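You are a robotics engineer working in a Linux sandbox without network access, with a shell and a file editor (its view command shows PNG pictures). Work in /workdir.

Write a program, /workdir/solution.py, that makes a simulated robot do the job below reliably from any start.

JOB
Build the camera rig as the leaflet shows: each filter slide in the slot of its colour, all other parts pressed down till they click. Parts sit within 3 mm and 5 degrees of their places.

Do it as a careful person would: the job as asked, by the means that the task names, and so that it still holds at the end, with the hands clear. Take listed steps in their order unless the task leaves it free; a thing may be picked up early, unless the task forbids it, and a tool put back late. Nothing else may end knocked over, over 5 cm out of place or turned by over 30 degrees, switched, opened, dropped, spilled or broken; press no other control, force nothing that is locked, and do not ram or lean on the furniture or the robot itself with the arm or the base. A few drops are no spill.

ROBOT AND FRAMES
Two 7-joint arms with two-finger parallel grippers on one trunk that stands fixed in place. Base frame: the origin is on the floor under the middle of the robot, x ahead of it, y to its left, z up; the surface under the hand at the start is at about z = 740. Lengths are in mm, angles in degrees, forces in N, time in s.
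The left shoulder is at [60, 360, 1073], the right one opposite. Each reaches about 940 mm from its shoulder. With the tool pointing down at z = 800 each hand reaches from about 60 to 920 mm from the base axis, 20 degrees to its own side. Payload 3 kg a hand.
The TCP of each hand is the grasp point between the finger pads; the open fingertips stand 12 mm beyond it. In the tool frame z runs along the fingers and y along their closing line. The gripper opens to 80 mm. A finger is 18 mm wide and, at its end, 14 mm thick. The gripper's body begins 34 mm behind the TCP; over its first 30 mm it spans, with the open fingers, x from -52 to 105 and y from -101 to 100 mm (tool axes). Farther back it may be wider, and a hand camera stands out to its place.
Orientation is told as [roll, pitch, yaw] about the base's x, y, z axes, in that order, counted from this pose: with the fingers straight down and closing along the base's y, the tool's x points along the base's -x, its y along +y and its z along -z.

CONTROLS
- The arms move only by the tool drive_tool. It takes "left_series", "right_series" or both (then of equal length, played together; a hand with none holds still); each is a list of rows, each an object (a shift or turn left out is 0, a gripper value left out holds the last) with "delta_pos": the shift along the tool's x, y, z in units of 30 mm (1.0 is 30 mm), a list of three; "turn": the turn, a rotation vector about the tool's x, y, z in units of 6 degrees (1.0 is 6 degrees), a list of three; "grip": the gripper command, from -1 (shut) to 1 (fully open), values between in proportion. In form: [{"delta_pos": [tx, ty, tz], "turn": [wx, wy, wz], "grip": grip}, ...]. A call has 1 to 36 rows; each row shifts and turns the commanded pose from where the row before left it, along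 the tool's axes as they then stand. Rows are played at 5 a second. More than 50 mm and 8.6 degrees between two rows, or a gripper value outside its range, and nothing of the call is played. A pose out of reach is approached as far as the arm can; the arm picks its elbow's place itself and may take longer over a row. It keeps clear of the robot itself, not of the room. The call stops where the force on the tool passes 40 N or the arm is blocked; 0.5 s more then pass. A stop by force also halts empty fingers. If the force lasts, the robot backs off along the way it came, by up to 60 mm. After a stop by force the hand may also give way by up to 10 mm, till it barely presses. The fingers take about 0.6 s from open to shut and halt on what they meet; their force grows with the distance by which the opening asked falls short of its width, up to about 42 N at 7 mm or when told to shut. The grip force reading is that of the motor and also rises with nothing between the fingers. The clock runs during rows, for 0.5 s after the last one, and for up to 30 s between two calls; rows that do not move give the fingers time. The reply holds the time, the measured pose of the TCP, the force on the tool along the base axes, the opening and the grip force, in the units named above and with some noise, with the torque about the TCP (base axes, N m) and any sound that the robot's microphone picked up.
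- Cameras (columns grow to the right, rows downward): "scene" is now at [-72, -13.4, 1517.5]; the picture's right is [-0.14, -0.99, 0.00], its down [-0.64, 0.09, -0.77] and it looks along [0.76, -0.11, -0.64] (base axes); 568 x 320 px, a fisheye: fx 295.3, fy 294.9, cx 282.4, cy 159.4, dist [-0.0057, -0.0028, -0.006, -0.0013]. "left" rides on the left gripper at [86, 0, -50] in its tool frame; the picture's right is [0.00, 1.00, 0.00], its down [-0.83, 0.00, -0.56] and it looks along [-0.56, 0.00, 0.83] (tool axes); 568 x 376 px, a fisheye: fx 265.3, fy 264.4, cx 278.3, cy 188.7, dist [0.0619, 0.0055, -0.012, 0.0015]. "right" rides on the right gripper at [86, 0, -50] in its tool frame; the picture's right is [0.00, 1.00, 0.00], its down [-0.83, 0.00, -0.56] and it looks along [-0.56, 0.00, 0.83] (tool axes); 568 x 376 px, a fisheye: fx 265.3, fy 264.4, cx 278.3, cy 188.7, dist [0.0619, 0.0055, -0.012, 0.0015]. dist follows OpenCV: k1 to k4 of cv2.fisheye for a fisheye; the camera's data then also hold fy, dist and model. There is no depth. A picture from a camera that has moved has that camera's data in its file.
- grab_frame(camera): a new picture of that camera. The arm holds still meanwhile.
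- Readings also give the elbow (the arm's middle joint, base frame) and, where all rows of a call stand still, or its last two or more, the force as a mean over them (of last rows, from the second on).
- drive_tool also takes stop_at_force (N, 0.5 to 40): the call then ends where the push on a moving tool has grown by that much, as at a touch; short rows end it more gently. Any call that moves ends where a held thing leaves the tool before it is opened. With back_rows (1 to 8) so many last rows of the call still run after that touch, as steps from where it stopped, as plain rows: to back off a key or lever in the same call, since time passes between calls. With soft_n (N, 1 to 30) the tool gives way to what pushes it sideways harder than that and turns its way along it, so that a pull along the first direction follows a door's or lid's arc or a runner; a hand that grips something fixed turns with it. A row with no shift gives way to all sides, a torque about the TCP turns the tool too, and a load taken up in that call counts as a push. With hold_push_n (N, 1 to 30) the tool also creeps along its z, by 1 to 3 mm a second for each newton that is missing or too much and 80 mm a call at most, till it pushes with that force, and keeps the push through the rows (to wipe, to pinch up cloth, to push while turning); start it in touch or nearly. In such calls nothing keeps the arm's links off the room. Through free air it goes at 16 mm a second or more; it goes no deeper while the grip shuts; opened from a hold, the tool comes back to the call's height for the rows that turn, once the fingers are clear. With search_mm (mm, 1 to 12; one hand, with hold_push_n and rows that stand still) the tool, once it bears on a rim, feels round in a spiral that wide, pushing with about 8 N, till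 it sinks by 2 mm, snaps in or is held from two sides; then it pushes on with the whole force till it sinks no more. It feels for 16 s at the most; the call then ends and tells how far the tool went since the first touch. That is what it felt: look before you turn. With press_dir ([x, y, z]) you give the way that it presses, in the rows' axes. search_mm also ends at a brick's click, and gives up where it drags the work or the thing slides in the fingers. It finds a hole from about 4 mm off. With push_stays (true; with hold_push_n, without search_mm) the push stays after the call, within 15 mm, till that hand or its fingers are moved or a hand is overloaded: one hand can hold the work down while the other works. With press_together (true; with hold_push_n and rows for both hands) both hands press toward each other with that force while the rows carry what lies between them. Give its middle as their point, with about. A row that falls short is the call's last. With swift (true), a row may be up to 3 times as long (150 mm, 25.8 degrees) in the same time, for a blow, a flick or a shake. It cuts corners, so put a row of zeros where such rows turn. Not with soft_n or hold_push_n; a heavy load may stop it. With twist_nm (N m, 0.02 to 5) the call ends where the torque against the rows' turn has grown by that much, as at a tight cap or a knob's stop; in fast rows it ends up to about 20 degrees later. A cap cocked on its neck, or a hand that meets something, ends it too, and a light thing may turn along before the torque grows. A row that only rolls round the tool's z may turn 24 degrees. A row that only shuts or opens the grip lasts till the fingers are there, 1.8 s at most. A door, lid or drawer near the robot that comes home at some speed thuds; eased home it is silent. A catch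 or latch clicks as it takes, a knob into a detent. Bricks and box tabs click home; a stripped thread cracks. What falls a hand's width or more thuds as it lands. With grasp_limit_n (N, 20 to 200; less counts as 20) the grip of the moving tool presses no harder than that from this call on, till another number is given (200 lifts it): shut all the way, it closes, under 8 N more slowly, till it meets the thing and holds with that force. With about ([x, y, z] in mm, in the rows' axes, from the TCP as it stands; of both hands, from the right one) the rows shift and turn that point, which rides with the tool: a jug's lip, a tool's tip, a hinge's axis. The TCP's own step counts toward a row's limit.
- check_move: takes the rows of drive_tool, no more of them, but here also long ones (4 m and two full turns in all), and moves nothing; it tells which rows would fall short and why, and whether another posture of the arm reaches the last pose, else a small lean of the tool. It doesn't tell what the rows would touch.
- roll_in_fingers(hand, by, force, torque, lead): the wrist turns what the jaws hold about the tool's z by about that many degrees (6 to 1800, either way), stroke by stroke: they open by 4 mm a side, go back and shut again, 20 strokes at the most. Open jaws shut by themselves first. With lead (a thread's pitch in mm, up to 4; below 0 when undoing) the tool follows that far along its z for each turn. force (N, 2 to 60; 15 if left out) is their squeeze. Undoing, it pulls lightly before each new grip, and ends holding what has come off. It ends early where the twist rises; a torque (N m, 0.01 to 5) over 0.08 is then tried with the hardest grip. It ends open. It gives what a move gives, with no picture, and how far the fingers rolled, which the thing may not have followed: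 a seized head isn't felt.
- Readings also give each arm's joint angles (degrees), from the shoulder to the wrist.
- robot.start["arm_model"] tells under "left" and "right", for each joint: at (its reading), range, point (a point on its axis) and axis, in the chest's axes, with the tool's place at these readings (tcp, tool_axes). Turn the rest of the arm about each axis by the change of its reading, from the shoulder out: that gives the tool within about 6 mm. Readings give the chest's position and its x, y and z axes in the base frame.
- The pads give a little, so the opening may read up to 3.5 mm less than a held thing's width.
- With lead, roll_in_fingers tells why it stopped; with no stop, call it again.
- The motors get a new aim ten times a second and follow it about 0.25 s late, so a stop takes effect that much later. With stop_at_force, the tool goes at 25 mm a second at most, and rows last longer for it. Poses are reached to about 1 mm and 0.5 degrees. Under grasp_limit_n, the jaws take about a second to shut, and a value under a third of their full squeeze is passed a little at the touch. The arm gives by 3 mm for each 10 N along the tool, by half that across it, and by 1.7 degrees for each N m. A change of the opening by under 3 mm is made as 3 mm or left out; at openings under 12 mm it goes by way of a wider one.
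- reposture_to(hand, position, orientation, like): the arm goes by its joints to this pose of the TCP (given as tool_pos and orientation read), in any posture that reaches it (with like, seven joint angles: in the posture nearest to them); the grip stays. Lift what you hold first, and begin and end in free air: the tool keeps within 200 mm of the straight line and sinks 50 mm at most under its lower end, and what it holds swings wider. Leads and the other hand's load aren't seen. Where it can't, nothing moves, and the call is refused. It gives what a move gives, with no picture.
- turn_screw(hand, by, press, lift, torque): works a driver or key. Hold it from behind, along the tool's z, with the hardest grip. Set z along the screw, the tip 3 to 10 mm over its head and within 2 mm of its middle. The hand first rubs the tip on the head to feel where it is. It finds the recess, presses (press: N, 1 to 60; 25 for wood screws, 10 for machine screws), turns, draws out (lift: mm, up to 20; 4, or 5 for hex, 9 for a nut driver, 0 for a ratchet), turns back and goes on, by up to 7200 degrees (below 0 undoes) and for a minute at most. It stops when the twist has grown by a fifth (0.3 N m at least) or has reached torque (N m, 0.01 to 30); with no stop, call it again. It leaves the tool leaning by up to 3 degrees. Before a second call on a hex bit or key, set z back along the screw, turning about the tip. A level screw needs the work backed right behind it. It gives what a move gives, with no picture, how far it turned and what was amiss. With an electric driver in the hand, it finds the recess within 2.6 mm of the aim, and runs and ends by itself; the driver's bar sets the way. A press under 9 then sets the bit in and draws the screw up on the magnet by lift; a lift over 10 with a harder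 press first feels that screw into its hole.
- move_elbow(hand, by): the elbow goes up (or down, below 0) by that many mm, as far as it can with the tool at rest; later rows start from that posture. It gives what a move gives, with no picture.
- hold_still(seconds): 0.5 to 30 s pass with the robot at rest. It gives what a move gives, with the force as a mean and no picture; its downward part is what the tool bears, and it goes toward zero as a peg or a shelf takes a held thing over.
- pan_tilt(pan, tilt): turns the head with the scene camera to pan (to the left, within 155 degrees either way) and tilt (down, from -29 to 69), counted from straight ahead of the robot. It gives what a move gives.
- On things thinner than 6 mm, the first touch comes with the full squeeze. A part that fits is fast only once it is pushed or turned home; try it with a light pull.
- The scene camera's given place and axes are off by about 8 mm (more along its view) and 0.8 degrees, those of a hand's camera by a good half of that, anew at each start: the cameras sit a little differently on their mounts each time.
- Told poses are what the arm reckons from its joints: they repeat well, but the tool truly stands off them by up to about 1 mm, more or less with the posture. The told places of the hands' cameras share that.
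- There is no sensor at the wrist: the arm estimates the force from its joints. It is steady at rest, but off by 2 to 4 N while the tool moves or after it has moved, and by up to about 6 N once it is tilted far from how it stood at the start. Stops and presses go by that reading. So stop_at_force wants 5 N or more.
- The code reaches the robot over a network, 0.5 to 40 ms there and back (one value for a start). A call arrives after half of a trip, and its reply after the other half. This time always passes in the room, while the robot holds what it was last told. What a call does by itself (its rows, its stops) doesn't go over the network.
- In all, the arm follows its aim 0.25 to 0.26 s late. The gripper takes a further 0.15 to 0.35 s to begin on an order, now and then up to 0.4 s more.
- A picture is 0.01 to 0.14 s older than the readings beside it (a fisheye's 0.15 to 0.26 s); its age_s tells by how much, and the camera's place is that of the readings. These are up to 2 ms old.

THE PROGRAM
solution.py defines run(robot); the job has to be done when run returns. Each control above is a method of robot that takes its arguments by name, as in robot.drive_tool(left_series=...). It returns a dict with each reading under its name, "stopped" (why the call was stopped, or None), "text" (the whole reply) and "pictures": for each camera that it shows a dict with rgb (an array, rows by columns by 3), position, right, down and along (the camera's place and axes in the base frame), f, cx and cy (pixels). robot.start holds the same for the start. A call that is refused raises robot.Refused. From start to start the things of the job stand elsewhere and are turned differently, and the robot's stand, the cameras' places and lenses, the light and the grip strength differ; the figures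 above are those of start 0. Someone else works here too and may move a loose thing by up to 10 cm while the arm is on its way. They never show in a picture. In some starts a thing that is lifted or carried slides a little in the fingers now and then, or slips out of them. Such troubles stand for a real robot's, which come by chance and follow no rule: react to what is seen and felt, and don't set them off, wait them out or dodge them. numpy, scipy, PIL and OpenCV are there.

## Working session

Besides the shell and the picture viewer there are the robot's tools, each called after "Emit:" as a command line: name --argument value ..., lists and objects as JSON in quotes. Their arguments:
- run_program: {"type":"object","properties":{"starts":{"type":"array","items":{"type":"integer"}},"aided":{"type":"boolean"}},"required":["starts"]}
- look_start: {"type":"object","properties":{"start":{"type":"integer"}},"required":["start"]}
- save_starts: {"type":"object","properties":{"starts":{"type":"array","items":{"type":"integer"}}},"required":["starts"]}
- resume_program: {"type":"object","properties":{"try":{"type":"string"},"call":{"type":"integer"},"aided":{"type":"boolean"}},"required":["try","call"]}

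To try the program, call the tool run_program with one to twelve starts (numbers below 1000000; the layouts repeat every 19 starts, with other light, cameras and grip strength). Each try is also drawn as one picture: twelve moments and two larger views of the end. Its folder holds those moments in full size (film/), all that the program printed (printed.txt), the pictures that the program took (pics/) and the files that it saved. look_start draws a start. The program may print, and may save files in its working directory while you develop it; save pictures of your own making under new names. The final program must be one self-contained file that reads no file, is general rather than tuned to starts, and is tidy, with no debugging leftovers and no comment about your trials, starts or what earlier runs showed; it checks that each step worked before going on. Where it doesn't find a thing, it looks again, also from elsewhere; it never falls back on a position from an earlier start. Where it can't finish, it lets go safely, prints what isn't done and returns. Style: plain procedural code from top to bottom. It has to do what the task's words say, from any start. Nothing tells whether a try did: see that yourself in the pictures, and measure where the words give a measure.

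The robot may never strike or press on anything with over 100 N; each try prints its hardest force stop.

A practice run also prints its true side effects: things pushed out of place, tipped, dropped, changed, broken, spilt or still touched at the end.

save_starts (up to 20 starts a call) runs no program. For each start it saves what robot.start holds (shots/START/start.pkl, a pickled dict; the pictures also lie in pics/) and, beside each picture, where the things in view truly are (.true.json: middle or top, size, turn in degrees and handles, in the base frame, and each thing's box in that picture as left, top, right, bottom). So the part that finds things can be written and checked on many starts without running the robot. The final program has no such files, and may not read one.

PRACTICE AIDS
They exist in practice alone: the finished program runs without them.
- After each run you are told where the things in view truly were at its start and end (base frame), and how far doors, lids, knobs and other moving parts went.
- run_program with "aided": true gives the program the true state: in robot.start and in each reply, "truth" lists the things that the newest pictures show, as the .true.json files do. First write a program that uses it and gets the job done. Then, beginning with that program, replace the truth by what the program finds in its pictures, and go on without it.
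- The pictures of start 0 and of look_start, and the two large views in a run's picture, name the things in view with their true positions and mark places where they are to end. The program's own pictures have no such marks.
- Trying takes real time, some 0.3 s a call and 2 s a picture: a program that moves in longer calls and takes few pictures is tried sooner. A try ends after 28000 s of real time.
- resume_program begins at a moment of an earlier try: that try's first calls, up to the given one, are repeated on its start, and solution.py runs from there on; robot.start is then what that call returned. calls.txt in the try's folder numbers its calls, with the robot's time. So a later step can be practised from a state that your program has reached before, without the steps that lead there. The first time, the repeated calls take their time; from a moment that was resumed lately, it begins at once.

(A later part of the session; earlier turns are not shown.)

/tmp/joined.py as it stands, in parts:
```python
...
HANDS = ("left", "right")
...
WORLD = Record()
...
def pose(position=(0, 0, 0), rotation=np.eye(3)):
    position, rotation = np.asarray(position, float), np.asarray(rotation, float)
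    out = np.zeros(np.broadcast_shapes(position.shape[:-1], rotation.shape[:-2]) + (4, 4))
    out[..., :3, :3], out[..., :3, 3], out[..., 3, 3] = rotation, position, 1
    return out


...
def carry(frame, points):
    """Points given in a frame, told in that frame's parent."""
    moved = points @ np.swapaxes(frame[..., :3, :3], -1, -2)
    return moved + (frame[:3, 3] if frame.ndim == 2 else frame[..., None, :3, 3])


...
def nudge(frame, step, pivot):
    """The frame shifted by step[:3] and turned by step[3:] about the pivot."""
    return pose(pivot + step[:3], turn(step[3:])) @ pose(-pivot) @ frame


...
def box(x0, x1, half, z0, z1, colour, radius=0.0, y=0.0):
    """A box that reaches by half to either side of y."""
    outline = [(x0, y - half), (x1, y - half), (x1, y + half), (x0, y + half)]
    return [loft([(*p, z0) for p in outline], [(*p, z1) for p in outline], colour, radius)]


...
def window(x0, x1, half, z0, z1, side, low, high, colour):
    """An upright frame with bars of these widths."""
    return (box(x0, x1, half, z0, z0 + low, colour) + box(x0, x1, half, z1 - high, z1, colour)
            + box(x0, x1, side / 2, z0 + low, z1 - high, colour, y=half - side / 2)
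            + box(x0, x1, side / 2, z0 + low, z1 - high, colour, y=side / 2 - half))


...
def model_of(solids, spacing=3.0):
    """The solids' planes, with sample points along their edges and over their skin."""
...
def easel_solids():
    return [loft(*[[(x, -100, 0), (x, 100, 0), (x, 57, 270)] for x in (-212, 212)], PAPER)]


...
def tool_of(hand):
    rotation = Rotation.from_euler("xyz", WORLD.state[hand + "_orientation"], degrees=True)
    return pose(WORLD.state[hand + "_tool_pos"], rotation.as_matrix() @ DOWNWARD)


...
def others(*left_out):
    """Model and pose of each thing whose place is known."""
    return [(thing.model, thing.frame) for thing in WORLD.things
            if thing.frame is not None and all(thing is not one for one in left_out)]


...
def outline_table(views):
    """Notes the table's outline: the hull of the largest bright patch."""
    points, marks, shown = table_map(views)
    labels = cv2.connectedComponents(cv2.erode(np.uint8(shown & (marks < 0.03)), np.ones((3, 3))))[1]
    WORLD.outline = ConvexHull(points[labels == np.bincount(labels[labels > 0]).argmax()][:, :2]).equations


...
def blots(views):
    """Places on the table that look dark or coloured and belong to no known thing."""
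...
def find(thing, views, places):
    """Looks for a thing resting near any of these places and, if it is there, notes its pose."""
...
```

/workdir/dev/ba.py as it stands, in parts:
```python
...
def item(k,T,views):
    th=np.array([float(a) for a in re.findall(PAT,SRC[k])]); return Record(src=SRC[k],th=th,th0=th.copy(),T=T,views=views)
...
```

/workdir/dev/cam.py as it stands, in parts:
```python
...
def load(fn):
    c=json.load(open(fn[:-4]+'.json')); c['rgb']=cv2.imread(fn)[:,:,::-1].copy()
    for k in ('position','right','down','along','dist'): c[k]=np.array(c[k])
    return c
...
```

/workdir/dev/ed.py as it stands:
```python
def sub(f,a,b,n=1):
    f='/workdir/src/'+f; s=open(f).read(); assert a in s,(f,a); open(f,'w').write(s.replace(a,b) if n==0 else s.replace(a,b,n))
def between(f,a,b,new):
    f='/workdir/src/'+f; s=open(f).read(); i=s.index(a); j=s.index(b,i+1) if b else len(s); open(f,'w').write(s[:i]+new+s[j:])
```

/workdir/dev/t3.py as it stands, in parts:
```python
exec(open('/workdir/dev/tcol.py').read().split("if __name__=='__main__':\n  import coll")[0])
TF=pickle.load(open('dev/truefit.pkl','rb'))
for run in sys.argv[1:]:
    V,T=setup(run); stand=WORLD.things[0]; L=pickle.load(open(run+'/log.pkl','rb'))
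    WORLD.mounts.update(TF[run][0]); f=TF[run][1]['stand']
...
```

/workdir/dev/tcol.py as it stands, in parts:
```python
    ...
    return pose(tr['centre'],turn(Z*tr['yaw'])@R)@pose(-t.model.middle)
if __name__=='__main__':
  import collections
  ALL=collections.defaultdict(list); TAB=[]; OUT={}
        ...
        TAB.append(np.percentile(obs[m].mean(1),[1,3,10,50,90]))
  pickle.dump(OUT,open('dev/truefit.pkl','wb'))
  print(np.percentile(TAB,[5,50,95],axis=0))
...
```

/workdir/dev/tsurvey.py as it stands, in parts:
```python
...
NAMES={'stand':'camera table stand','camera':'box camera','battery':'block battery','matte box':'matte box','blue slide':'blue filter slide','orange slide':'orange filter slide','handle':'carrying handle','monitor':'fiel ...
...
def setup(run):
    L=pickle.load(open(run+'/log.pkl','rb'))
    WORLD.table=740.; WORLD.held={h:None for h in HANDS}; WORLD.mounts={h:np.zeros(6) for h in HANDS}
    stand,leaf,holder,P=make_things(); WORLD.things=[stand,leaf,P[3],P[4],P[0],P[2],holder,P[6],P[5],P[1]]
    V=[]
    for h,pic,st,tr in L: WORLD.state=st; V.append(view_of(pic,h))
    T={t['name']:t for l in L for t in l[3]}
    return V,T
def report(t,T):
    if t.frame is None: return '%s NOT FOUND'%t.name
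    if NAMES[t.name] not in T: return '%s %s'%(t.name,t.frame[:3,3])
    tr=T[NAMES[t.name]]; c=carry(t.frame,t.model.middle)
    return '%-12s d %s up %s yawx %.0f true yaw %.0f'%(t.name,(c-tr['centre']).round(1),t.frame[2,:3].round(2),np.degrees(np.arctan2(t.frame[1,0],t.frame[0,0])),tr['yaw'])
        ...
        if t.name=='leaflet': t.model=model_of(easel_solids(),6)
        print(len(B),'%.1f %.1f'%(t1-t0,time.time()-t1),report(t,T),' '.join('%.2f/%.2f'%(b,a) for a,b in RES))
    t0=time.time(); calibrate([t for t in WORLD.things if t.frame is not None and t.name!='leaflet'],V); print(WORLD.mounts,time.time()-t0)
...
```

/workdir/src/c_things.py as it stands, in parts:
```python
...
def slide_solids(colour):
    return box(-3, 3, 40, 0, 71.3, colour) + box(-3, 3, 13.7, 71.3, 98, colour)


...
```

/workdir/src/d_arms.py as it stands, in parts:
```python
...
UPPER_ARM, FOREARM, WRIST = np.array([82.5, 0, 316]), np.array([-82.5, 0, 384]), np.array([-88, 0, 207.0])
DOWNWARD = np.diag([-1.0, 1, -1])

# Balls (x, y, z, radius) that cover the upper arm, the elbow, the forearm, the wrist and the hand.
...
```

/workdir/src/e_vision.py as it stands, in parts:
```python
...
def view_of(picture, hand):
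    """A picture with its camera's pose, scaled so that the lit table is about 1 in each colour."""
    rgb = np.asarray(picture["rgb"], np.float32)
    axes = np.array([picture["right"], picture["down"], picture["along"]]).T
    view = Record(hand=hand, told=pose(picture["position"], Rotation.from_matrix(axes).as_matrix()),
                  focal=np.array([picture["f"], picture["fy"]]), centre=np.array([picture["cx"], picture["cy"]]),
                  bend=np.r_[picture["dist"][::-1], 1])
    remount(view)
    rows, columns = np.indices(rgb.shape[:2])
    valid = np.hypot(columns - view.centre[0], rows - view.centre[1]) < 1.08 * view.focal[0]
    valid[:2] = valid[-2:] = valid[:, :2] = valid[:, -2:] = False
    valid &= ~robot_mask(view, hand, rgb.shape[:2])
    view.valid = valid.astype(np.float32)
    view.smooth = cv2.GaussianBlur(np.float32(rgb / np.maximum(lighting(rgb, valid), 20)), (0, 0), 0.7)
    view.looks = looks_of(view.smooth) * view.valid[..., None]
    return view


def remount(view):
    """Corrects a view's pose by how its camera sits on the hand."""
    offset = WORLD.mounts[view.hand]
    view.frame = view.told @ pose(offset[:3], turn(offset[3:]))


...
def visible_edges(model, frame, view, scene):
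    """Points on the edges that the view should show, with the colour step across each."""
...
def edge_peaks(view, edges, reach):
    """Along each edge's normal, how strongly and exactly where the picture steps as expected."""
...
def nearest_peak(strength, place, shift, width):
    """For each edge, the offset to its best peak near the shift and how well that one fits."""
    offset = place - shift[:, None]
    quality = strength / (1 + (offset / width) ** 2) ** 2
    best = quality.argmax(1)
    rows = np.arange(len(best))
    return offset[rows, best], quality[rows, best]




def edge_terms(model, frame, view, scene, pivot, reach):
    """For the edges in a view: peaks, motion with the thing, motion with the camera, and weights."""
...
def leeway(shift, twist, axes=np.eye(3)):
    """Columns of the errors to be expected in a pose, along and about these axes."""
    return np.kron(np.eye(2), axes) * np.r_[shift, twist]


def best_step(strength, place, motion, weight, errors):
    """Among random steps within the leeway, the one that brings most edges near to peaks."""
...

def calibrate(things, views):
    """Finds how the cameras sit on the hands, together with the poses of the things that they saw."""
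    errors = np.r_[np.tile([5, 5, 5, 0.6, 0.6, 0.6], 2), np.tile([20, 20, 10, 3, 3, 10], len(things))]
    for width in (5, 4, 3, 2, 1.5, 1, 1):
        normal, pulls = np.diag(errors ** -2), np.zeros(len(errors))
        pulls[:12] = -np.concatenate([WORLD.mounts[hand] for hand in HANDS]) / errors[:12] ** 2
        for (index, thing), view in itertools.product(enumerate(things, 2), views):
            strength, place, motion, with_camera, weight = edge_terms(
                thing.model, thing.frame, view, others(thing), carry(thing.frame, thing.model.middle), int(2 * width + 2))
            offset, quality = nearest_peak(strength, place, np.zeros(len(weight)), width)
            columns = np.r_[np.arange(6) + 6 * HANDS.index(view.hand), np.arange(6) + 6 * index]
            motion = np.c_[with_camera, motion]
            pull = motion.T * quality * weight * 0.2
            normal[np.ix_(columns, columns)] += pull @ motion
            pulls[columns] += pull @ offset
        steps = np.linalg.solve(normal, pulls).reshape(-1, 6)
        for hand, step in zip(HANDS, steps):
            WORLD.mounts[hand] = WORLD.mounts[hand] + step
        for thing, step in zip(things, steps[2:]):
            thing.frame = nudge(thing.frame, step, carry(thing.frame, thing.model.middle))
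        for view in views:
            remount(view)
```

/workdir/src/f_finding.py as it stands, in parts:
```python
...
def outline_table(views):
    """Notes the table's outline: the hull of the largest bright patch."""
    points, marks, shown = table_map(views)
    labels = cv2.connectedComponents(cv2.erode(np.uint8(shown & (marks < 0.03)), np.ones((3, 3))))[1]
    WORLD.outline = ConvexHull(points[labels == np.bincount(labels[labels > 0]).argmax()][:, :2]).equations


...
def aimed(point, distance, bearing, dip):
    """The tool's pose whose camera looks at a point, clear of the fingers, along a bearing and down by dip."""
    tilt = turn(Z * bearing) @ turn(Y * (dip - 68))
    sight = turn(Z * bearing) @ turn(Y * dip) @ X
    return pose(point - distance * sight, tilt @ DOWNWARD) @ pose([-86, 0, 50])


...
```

View /workdir/dev/fit_blue.png

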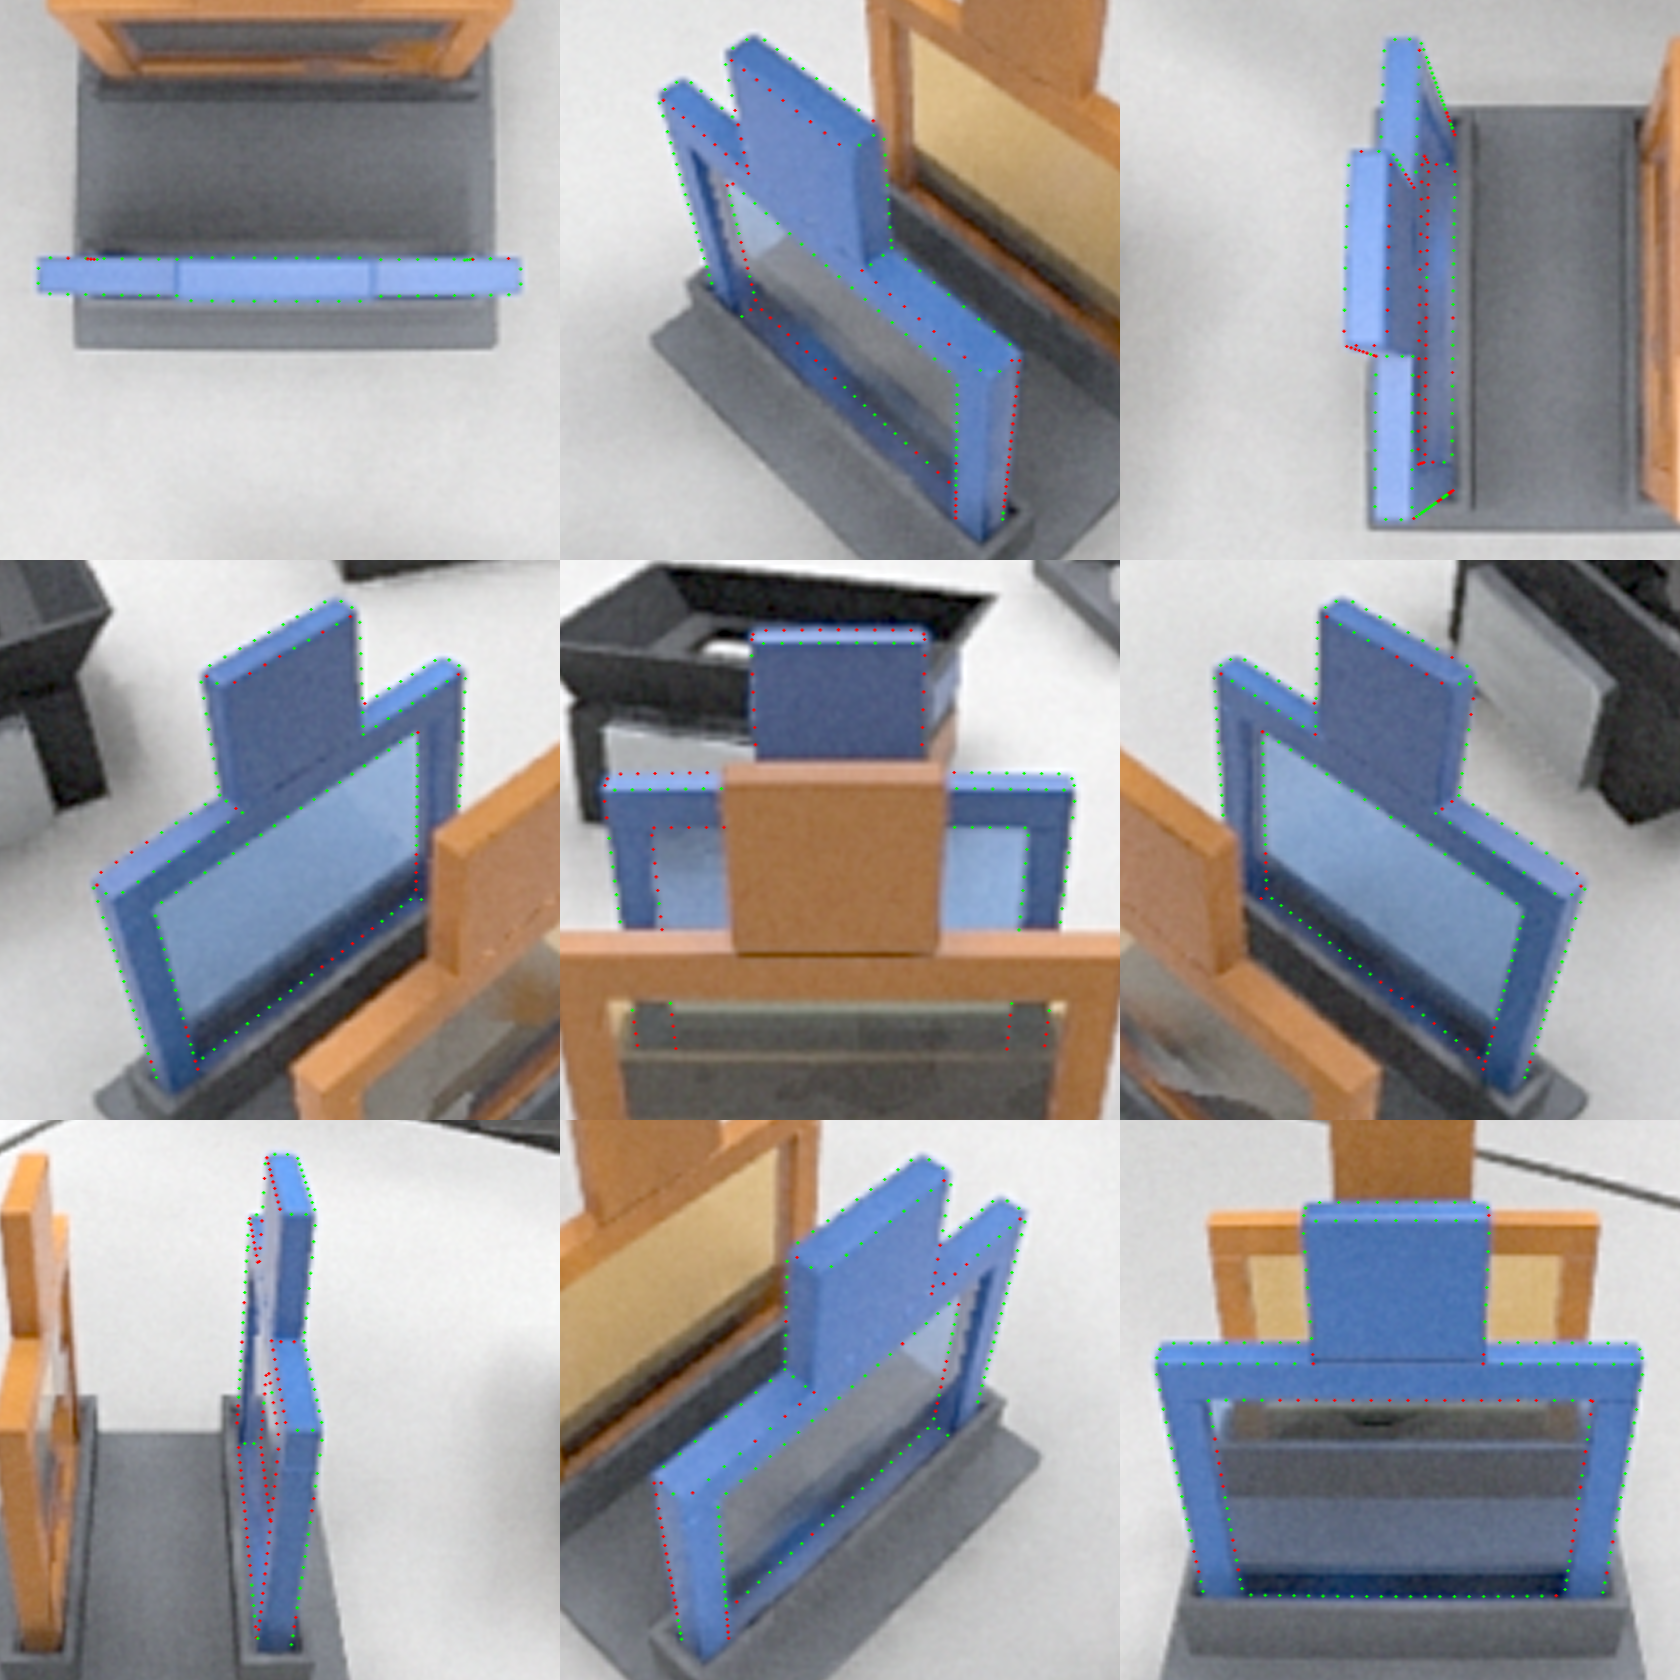

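```bash
cd /workdir && export OMP_NUM_THREADS=1 OPENBLAS_NUM_THREADS=1 && python3 - <<'E'
exec(open('dev/ed.py').read())
sub('c_things.py','''    return box(-3, 3, 40, 0, 71.3, colour) + box(-3, 3, 13.7, 71.3, 98, colour)''',
'''    glass = tuple(0.55 * np.array(colour) + 0.65)
    return (window(-3, 3, 40, 0, 71.3, 7.5, 7.5, 7.5, colour) + box(-0.8, 0.8, 32.5, 7.5, 63.8, glass)
            + box(-3, 3, 13.7, 71.3, 98, colour))''')
between('e_vision.py','def calibrate(',None,'''def calibrate(things, views):
    """Finds how the cameras sit on the hands, together with the poses of the things that they saw."""
    errors = np.r_[np.tile([5, 5, 5, 0.6, 0.6, 0.6], 2), np.tile([20, 20, 10, 3, 3, 10], len(things))]
    for reach, width in ((18, 2), (14, 2), (6, 2), (5, 1.5), (4, 1), (4, 1)):
        normal, pulls = np.diag(errors ** -2), np.zeros(len(errors))
        pulls[:12] = -np.concatenate([WORLD.mounts[hand] for hand in HANDS]) / errors[:12] ** 2
        for (index, thing), view in itertools.product(enumerate(things, 2), views):
            strength, place, motion, with_camera, weight = edge_terms(
                thing.model, thing.frame, view, others(thing), carry(thing.frame, thing.model.middle), reach)
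            shift = np.zeros(len(weight))
            if reach > 10 and weight.sum() > 30:
                shift = motion @ best_step(strength, place, motion, weight, leeway([6, 6, 6], [0.5, 0.5, 1]))
            offset, quality = nearest_peak(strength, place, shift, width)
            columns = np.r_[np.arange(6) + 6 * HANDS.index(view.hand), np.arange(6) + 6 * index]
            motion = np.c_[with_camera, motion]
            pull = motion.T * quality * weight * 0.2
            normal[np.ix_(columns, columns)] += pull @ motion
            pulls[columns] += pull @ (offset + shift)
        steps = np.linalg.solve(normal, pulls).reshape(-1, 6)
        for hand, step in zip(HANDS, steps):
            WORLD.mounts[hand] = WORLD.mounts[hand] + step
        for thing, step in zip(things, steps[2:]):
            thing.frame = nudge(thing.frame, step, carry(thing.frame, thing.model.middle))
        for view in views:
            remount(view)
''')
sub('e_vision.py','''quality[rows, best]




def''','''quality[rows, best]


def''')
E
cat > dev/t4.py <<'E'
exec(open('/workdir/dev/tcol.py').read().split("if __name__=='__main__':\n  import coll")[0])
TF=pickle.load(open('dev/truefit.pkl','rb'))
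for run in sys.argv[1:]:
  for rigid in (0,1):
    V,T=setup(run); stand,leaf=WORLD.things[:2]; L=pickle.load(open(run+'/log.pkl','rb'))
    if rigid:
        for v,l in zip(V,L):
            WORLD.state=l[2]; v.told[:3,3]=carry(tool_of(v.hand),np.array([86,0,-50.])); remount(v)
    outline_table(V[:8]); B=blots(V[:8]); find(stand,V[:8],B)
    calibrate([stand],V)
    sup=[];dev=[]
    for v in V:
        e=visible_edges(stand.model,stand.frame,v,[]) 
        if len(e.pixels)<30: continue
        _,q=nearest_peak(*edge_peaks(v,e,4),np.zeros(len(e.pixels)),1); sup.append(q@e.weight/e.weight.sum())
    print(run,rigid,report(stand,T),'%.3f %.2f'%(np.mean(sup),min(sup)),*[WORLD.mounts[h] for h in HANDS])
E
(K=1 python3 dev/t4.py runs/008_start0 runs/008_start1 runs/009_start{2,3,4,5,6} > /tmp/o1 & K=2 python3 dev/t4.py runs/009_start{7,8,9,10,11,12,13} > /tmp/o2; wait; cat /tmp/o1 /tmp/o2)
```

```text
runs/008_start0 0 stand        d [-0.5  1.1  0.3] up [ 0. -0.  1.] yawx 3 true yaw 3 0.534 0.40 [ 5.17  2.57 -2.32 -0.45 -0.85 -0.49] [ 1.26  0.25 -0.96  0.05 -0.41 -0.06]
runs/008_start0 1 stand        d [-0.1  0.8  0.1] up [-0. -0.  1.] yawx 3 true yaw 3 0.573 0.50 [ 4.5   2.92 -3.37 -0.45 -0.81 -0.46] [ 1.73  0.59 -1.23  0.03 -0.44 -0.07]
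runs/008_start1 0 stand        d [-1.2  0.5  0.6] up [-0. -0.  1.] yawx 162 true yaw 162 0.508 0.39 [ 0.71 -4.99 -8.57  0.27 -0.48  0.07] [-2.81  0.08  6.2  -0.43  0.37  0.07]
runs/008_start1 1 stand        d [-0.4  0.3  0.7] up [ 0. -0.  1.] yawx 162 true yaw 162 0.531 0.48 [ 0.14 -4.48 -8.6   0.22 -0.52  0.02] [-2.73  0.65  5.04 -0.41  0.39  0.03]
runs/009_start2 0 stand        d [-0.3  0.2 -0.2] up [ 0.   -0.01  1.  ] yawx 86 true yaw 86 0.513 0.42 [-0.22  2.08 -6.5   0.14  0.27 -0.11] [-1.71 -0.12 -2.49 -0.15 -0.23 -0.18]
runs/009_start2 1 stand        d [ 0.4 -0.1 -0.5] up [-0.   -0.01  1.  ] yawx 86 true yaw 86 0.544 0.47 [ 0.52  2.15 -6.54  0.11  0.11 -0.09] [-2.25  0.33 -2.57 -0.15 -0.15 -0.15]
runs/009_start3 0 stand        d [-1.1  0.7  0.4] up [-0. -0.  1.] yawx 42 true yaw 42 0.567 0.50 [ 3.21  0.79 -0.44 -0.05  0.68 -0.09] [-3.02 -1.17 -6.27 -0.6   0.03  0.02]
runs/009_start3 1 stand        d [-0.6  0.2  1. ] up [-0. -0.  1.] yawx 42 true yaw 42 0.598 0.56 [ 3.15  1.5  -1.53 -0.04  0.63 -0.05] [-3.57 -1.01 -6.9  -0.7   0.13  0.09]
runs/009_start4 0 stand        d [-0.8  0.8 -0.4] up [0. 0. 1.] yawx -171 true yaw -171 0.536 0.39 [ 2.3   3.02 -0.66  0.31 -0.13 -0.71] [ 1.1   2.43  1.59 -0.22 -0.3  -0.3 ]
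runs/009_start4 1 stand        d [-0.1  1.  -0.5] up [ 0. -0.  1.] yawx -171 true yaw -171 0.541 0.42 [ 2.18  3.29 -0.73  0.29 -0.14 -0.76] [ 1.09  2.69  1.   -0.22 -0.24 -0.33]
runs/009_start5 0 stand        d [0.4 0.3 1.4] up [0. 0. 1.] yawx 174 true yaw 174 0.586 0.54 [-4.63  5.55  7.77 -0.53 -0.08  0.18] [-2.4  -2.7  -4.68  0.57 -0.13  0.05]
runs/009_start5 1 stand        d [-0.4  0.3 -0.4] up [-0.  0.  1.] yawx 174 true yaw 174 0.568 0.51 [-4.44  3.91  8.28 -0.59 -0.04  0.16] [-3.07 -4.85 -4.1   0.43 -0.11  0.07]
runs/009_start6 0 stand        d [ 0.4  0.3 -0.7] up [0. 0. 1.] yawx -137 true yaw -137 0.516 0.37 [-1.45  0.13 13.57 -0.4   0.6   0.29] [ 5.12 -2.79  3.54 -0.2   0.32 -0.32]
runs/009_start6 1 stand        d [ 0.3 -0.3  1.7] up [-0.  0.  1.] yawx -137 true yaw -137 0.548 0.44 [-1.08  2.62 11.31 -0.18  0.58  0.26] [ 3.94 -0.76  1.12 -0.15  0.35 -0.27]
runs/009_start7 0 stand        d [-0.8  1.   0. ] up [ 0. -0.  1.] yawx 127 true yaw 127 0.574 0.49 [-3.91  3.12  5.08 -0.32  0.1   0.31] [ -0.12  -0.93 -10.37   0.06  -0.2    0.24]
runs/009_start7 1 stand        d [-0.2  0.5  1. ] up [0. 0. 1.] yawx 127 true yaw 127 0.611 0.51 [-4.32  3.8   3.7  -0.35  0.04  0.37] [ -0.05   0.48 -11.86   0.09  -0.19   0.27]
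runs/009_start8 0 stand        d [0.3 0.1 2.2] up [-0.  0.  1.] yawx -91 true yaw -91 0.548 0.42 [-1.02  1.27  0.95  0.15 -0.    0.11] [-0.56 -1.99  5.58 -0.24  0.2   0.37]
runs/009_start8 1 stand        d [-0.1 -0.3  1.8] up [0.   0.01 1.  ] yawx -91 true yaw -91 0.563 0.49 [-0.94  0.23  0.9   0.09 -0.03  0.14] [-0.31 -1.43  5.26 -0.18  0.09  0.4 ]
runs/009_start9 0 stand        d [ 0.1 -0.2  0.3] up [ 0. -0.  1.] yawx 117 true yaw 117 0.567 0.49 [-2.26  0.98  2.04  0.26  0.07 -0.37] [-5.45  6.1  -7.27 -0.36  0.3  -0.1 ]
runs/009_start9 1 stand        d [ 0.5 -0.5  0.2] up [-0. -0.  1.] yawx 117 true yaw 117 0.592 0.50 [-1.99  0.31  1.48  0.15 -0.01 -0.38] [-4.89  5.49 -7.95 -0.33  0.26 -0.13]
runs/009_start10 0 stand        d [-0.4 -0.   0.2] up [0. 0. 1.] yawx 159 true yaw 159 0.533 0.38 [-1.07  3.56 -4.29 -0.18 -0.08  0.49] [ 1.75  4.54 -6.39 -0.41 -0.15 -0.07]
runs/009_start10 1 stand        d [-0.5  0.6 -0.6] up [0. 0. 1.] yawx 159 true yaw 159 0.563 0.49 [-0.76  2.93 -4.36 -0.24 -0.05  0.43] [ 1.92  4.35 -6.33 -0.34 -0.14 -0.13]
runs/009_start11 0 stand        d [-0.9  0.7  0.7] up [0.   0.01 1.  ] yawx -39 true yaw -39 0.580 0.52 [ 1.19  4.61 -8.7  -0.38  0.06 -0.04] [-3.51  1.91 -3.82 -0.6   0.02 -0.33]
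runs/009_start11 1 stand        d [-0.7  0.1  0.5] up [0. 0. 1.] yawx -39 true yaw -39 0.597 0.55 [ 0.28  4.84 -9.48 -0.34  0.1   0.03] [-3.7   2.43 -4.46 -0.62  0.03 -0.25]
runs/009_start12 0 stand        d [1.  0.6 2.3] up [-0.   -0.01  1.  ] yawx -45 true yaw -45 0.520 0.35 [ 0.92  2.98  4.53 -0.13 -0.49 -0.11] [3.08 3.1  4.29 0.03 0.28 0.07]
runs/009_start12 1 stand        d [0.4 0.9 1.1] up [-0. -0.  1.] yawx -45 true yaw -45 0.560 0.45 [ 1.13  2.29  4.42 -0.14 -0.41 -0.08] [2.74 2.04 4.57 0.02 0.26 0.1 ]
runs/009_start13 0 stand        d [-0.1 -0.9  0.6] up [0.   0.01 1.  ] yawx -124 true yaw -124 0.574 0.48 [-2.83  0.64 -1.02 -0.15  0.1  -0.03] [ 3.32 -1.73  0.83 -0.06 -0.33 -0.14]
runs/009_start13 1 stand        d [-0.4 -0.9  0.8] up [0. 0. 1.] yawx -124 true yaw -124 0.564 0.47 [-2.84 -0.01 -1.6  -0.17  0.12 -0.01] [ 2.46 -0.81  0.47  0.01 -0.27 -0.08]
```

```bash
cd /workdir && export OMP_NUM_THREADS=1 OPENBLAS_NUM_THREADS=1 && python3 - <<'E'
exec(open('dev/ed.py').read())
sub('e_vision.py','''    view = Record(hand=hand, told=pose(picture["position"], Rotation.from_matrix(axes).as_matrix()),''','''    view = Record(hand=hand, told=pose(carry(tool_of(hand), LENS), Rotation.from_matrix(axes).as_matrix()),''')
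sub('d_arms.py','''DOWNWARD = np.diag([-1.0, 1, -1])''','''DOWNWARD = np.diag([-1.0, 1, -1])
LENS = np.array([86.0, 0, -50])''')
sub('f_finding.py','pose([-86, 0, 50])','pose(-LENS)')
sub('f_finding.py','np.uint8(shown & (marks < 0.03))','np.uint8(shown & (marks < 0.03) & (points[..., 0] < 1010))')
E
cat > dev/t5.py <<'E'
exec(open('/workdir/dev/tcol.py').read().split("if __name__=='__main__':\n  import coll")[0])
_lk=likeness; _fit=fit; RES=[]
def fit(*a,**k):
    r=_fit(*a,**k); RES.append([r[1]]); return r
def likeness(th,fr,v,cells=30,shifts=0):
    r=_lk(th,fr,v,cells,shifts)
    if not shifts and RES: RES[-1].append(r[0].item())
    return r
for run in sys.argv[1:]:
    V,T=setup(run); stand,leaf=WORLD.things[:2]
    outline_table(V[:8]); B=blots(V[:8]); find(stand,V[:8],B)
    calibrate([stand],V); find(leaf,V[:8],blots(V[:8])); leaf.model=model_of(easel_solids(),6)
    print('==',run)
    for t in WORLD.things[2:4]:
        RES.clear(); find(t,V,[np.array(T[NAMES[t.name]]['centre'])]); print(report(t,T),' '.join('%.2f/%.2f'%(b,a) for a,b in RES))
    for t in WORLD.things[4:]:
        row=[]
        for u in WORLD.things[4:]:
            RES.clear(); find(t,V,[np.array([*T[NAMES[u.name]]['centre'][:2],748])+[8,-6,0]]); t.frame=None
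            r=sorted(RES,key=lambda r:-sum(r)); row.append(('*' if u is t else ' ')+('%.2f/%.2f'%tuple(r[0][::-1]) if r else '    -    '))
        print('%-10s'%t.name,*row)
E
(K=1 python3 dev/t5.py runs/008_start0 runs/008_start1 runs/009_start{2,3,4} > /tmp/o1 & K=2 python3 dev/t5.py runs/009_start{5,6,7,8,9} > /tmp/o2; wait; cat /tmp/o1 /tmp/o2)
```

```text
== runs/008_start0
blue slide   d [-1.1  0.8 -1. ] up [0.02 0.   1.  ] yawx 96 true yaw -83 0.81/0.36
orange slide d [-0.7  1.  -0.2] up [0.01 0.   1.  ] yawx 96 true yaw -83 0.86/0.54
camera     *0.91/0.65  0.73/0.10  0.32/0.17  0.66/0.07  0.55/0.07  0.67/0.12
matte box   0.70/0.11 *0.94/0.48  0.52/0.20  0.62/0.14  0.53/0.08  0.60/0.13
holder      0.80/0.15  0.77/0.19 *0.84/0.54  0.83/0.17  0.58/0.09  0.79/0.14
monitor     0.86/0.22  0.82/0.16  0.79/0.35 *0.97/0.67  0.68/0.15  0.87/0.31
handle      0.61/0.15  0.59/0.20  0.52/0.20  0.60/0.11 *0.90/0.73  0.54/0.20
battery     0.84/0.26  0.81/0.30  0.71/0.40  0.90/0.29  0.69/0.18 *0.97/0.76
== runs/008_start1
blue slide   d [-0.4  0.  -1.5] up [ 0. -0.  1.] yawx 72 true yaw -108 0.80/0.34
orange slide d [-0.2 -0.3 -0.9] up [0.01 0.   1.  ] yawx 71 true yaw -108 0.82/0.41
camera     *0.92/0.55  0.69/0.13  0.64/0.10  0.68/0.09  0.60/0.10  0.76/0.11
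matte box   0.67/0.08 *0.96/0.44  0.61/0.07  0.57/0.12  0.48/0.07  0.62/0.12
holder      0.75/0.11  0.79/0.12 *0.74/0.43  0.84/0.14  0.58/0.07  0.82/0.11
monitor     0.77/0.16  0.82/0.22  0.68/0.34 *0.97/0.66  0.61/0.12  0.91/0.26
handle      0.57/0.14  0.59/0.15  0.54/0.13  0.64/0.12 *0.86/0.52  0.59/0.19
battery     0.83/0.21  0.80/0.26  0.64/0.30  0.87/0.37  0.67/0.16 *0.96/0.51
== runs/009_start2
blue slide   d [-0.5 -0.1 -2. ] up [0.02 0.   1.  ] yawx 96 true yaw -83 0.75/0.35
orange slide d [-0.1 -1.4 -1.4] up [0.01 0.   1.  ] yawx 98 true yaw -83 0.85/0.48
camera     *0.89/0.61  0.71/0.08  0.39/0.14  0.63/0.05  0.66/0.15  0.71/0.09
matte box   0.68/0.11 *0.95/0.43  0.54/0.08  0.60/0.14  0.60/0.07  0.61/0.07
holder      0.78/0.13  0.71/0.14 *0.83/0.52  0.85/0.18  0.65/0.12  0.80/0.12
monitor     0.82/0.14  0.83/0.10  0.81/0.34 *0.97/0.69  0.58/0.16  0.89/0.26
handle      0.57/0.15  0.55/0.14  0.50/0.09  0.62/0.11 *0.88/0.61  0.58/0.22
battery     0.85/0.21  0.80/0.27  0.68/0.35  0.84/0.26  0.64/0.10 *0.96/0.63
== runs/009_start3
blue slide   d [-0.3 -0.6 -0.8] up [ 0.01 -0.    1.  ] yawx 121 true yaw -59 0.85/0.37
orange slide d [ 0.  -1.5 -0.5] up [0.   0.01 1.  ] yawx 121 true yaw -59 0.87/0.58 0.79/0.17 0.79/0.36
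camera     *0.91/0.55  0.69/0.20  0.66/0.09  0.67/0.08  0.48/0.10  0.67/0.13
matte box   0.74/0.14 *0.95/0.49  0.48/0.11  0.62/0.14  0.43/0.08  0.57/0.10
holder      0.75/0.17  0.74/0.19 *0.79/0.50  0.85/0.17  0.51/0.10  0.82/0.15
monitor     0.78/0.12  0.82/0.26  0.77/0.35 *0.98/0.80  0.59/0.14  0.90/0.27
handle      0.58/0.12  0.55/0.16  0.59/0.16  0.60/0.11 *0.91/0.60  0.63/0.13
battery     0.83/0.24  0.80/0.18  0.69/0.32  0.84/0.20  0.63/0.19 *0.96/0.67
== runs/009_start4
blue slide   d [-0.8  1.9 -1.8] up [ 0.04 -0.    1.  ] yawx 102 true yaw -77 0.79/0.38 0.73/0.21
orange slide d [-0.3  0.2 -1.7] up [0.01 0.   1.  ] yawx 103 true yaw -77 0.82/0.55
camera     *0.91/0.57  0.59/0.06  0.73/0.12  0.70/0.11  0.46/0.05  0.76/0.09
matte box   0.68/0.11 *0.94/0.40  0.62/0.13  0.61/0.11  0.40/0.07  0.64/0.10
holder      0.83/0.14  0.73/0.18 *0.63/0.13  0.87/0.17  0.50/0.09  0.81/0.11
monitor     0.84/0.19  0.77/0.22  0.68/0.28 *0.98/0.64  0.60/0.16  0.91/0.23
handle      0.57/0.16  0.54/0.15  0.61/0.09  0.61/0.12 *0.88/0.57  0.58/0.22
battery     0.88/0.24  0.82/0.21  0.56/0.25  0.86/0.31  0.61/0.17 *0.97/0.64
== runs/009_start5
blue slide   d [-0.2  1.  -1.7] up [0.03 0.   1.  ] yawx 80 true yaw -100 0.79/0.40
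orange slide d [-0.5 -0.  -1.7] up [0.01 0.   1.  ] yawx 80 true yaw -100 0.85/0.55
camera     *0.91/0.67  0.72/0.08  0.51/0.06  0.70/0.08  0.58/0.05  0.75/0.09
matte box   0.67/0.13 *0.96/0.67  0.46/0.24  0.63/0.14  0.39/0.11  0.54/0.05
holder      0.84/0.13  0.79/0.14 *0.82/0.53  0.86/0.17  0.54/0.12  0.80/0.17
monitor     0.85/0.19  0.82/0.28  0.81/0.35 *0.98/0.70  0.62/0.12  0.89/0.34
handle      0.58/0.13  0.61/0.14  0.52/0.21  0.55/0.15 *0.88/0.66  0.61/0.12
battery     0.88/0.27  0.80/0.33  0.72/0.43  0.86/0.25  0.62/0.18 *0.98/0.74
== runs/009_start6
blue slide   d [ 0.9 -0.1 -0.5] up [ 0.02 -0.    1.  ] yawx 114 true yaw -66 0.86/0.26
orange slide d [ 0.3 -0.9 -0.5] up [ 0.01 -0.    1.  ] yawx 114 true yaw -66 0.89/0.44
camera     *0.92/0.65  0.68/0.12  0.56/0.07  0.69/0.07  0.62/0.09  0.67/0.04
matte box   0.74/0.12 *0.95/0.43  0.47/0.22  0.66/0.11  0.49/0.06  0.64/0.06
holder      0.81/0.11  0.72/0.17 *0.89/0.53  0.86/0.14  0.61/0.09  0.82/0.15
monitor     0.85/0.15  0.73/0.13  0.86/0.38 *0.98/0.64  0.67/0.15  0.89/0.26
handle      0.56/0.16  0.58/0.18  0.49/0.14  0.58/0.12 *0.88/0.58  0.62/0.21
battery     0.87/0.26  0.78/0.21  0.77/0.29  0.86/0.28  0.68/0.14 *0.97/0.58
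== runs/009_start7
blue slide   d [ 0.1 -0.2 -1.5] up [ 0.01 -0.    1.  ] yawx 95 true yaw -85 0.83/0.38
orange slide d [ 0.2 -0.3 -0.6] up [0.01 0.   1.  ] yawx 95 true yaw -85 0.88/0.48
camera     *0.92/0.69  0.68/0.10  0.62/0.08  0.68/0.10  0.54/0.08  0.76/0.14
matte box   0.71/0.12 *0.95/0.51  0.51/0.10  0.64/0.15  0.44/0.08  0.61/0.07
holder      0.80/0.13  0.68/0.13 *0.80/0.54  0.84/0.17  0.54/0.07  0.80/0.13
monitor     0.85/0.17  0.69/0.31  0.78/0.36 *0.97/0.77  0.64/0.13  0.88/0.23
handle      0.56/0.16  0.61/0.18  0.48/0.16  0.54/0.17 *0.89/0.70  0.54/0.18
battery     0.89/0.30  0.78/0.38  0.74/0.30  0.87/0.28  0.65/0.14 *0.96/0.65
== runs/009_start8
blue slide   d [-0.6 -0.3  0.1] up [ 0.02 -0.    1.  ] yawx 117 true yaw -65 0.85/0.41 0.73/0.24 0.62/0.18
orange slide d [0.1 0.  0.2] up [ 0.01 -0.    1.  ] yawx 116 true yaw -65 0.87/0.62 0.78/0.33
camera     *0.92/0.61  0.73/0.10  0.63/0.10  0.69/0.11  0.63/0.07  0.67/0.07
matte box   0.78/0.15 *0.95/0.46  0.51/0.06  0.60/0.14  0.58/0.05  0.60/0.05
holder      0.83/0.15  0.72/0.17 *0.73/0.51  0.83/0.18  0.65/0.07  0.82/0.13
monitor     0.83/0.17  0.78/0.14  0.73/0.33 *0.97/0.73  0.69/0.12  0.89/0.17
handle      0.59/0.16  0.58/0.17  0.60/0.15  0.64/0.15 *0.88/0.65  0.58/0.11
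battery     0.84/0.28  0.84/0.24  0.66/0.30  0.83/0.14  0.69/0.11 *0.96/0.64
== runs/009_start9
blue slide   d [-1.1  0.5 -1.6] up [0.03 0.01 1.  ] yawx 122 true yaw -56 0.83/0.29
orange slide d [ 0.7 -0.1 -0.9] up [0.01 0.01 1.  ] yawx 123 true yaw -56 0.88/0.54
camera     *0.94/0.69  0.67/0.14  0.60/0.13  0.73/0.08  0.64/0.06  0.72/0.10
matte box   0.64/0.17 *0.95/0.48  0.52/0.07  0.61/0.12  0.49/0.08  0.64/0.12
holder      0.73/0.16  0.84/0.14 *0.82/0.54  0.87/0.15  0.73/0.13  0.78/0.16
monitor     0.76/0.14  0.86/0.27  0.75/0.37 *0.98/0.70  0.76/0.22  0.88/0.31
handle      0.52/0.17  0.53/0.17  0.51/0.15  0.59/0.11 *0.86/0.55  0.62/0.14
battery     0.85/0.23  0.82/0.25  0.69/0.45  0.90/0.31  0.75/0.13 *0.97/0.69
```

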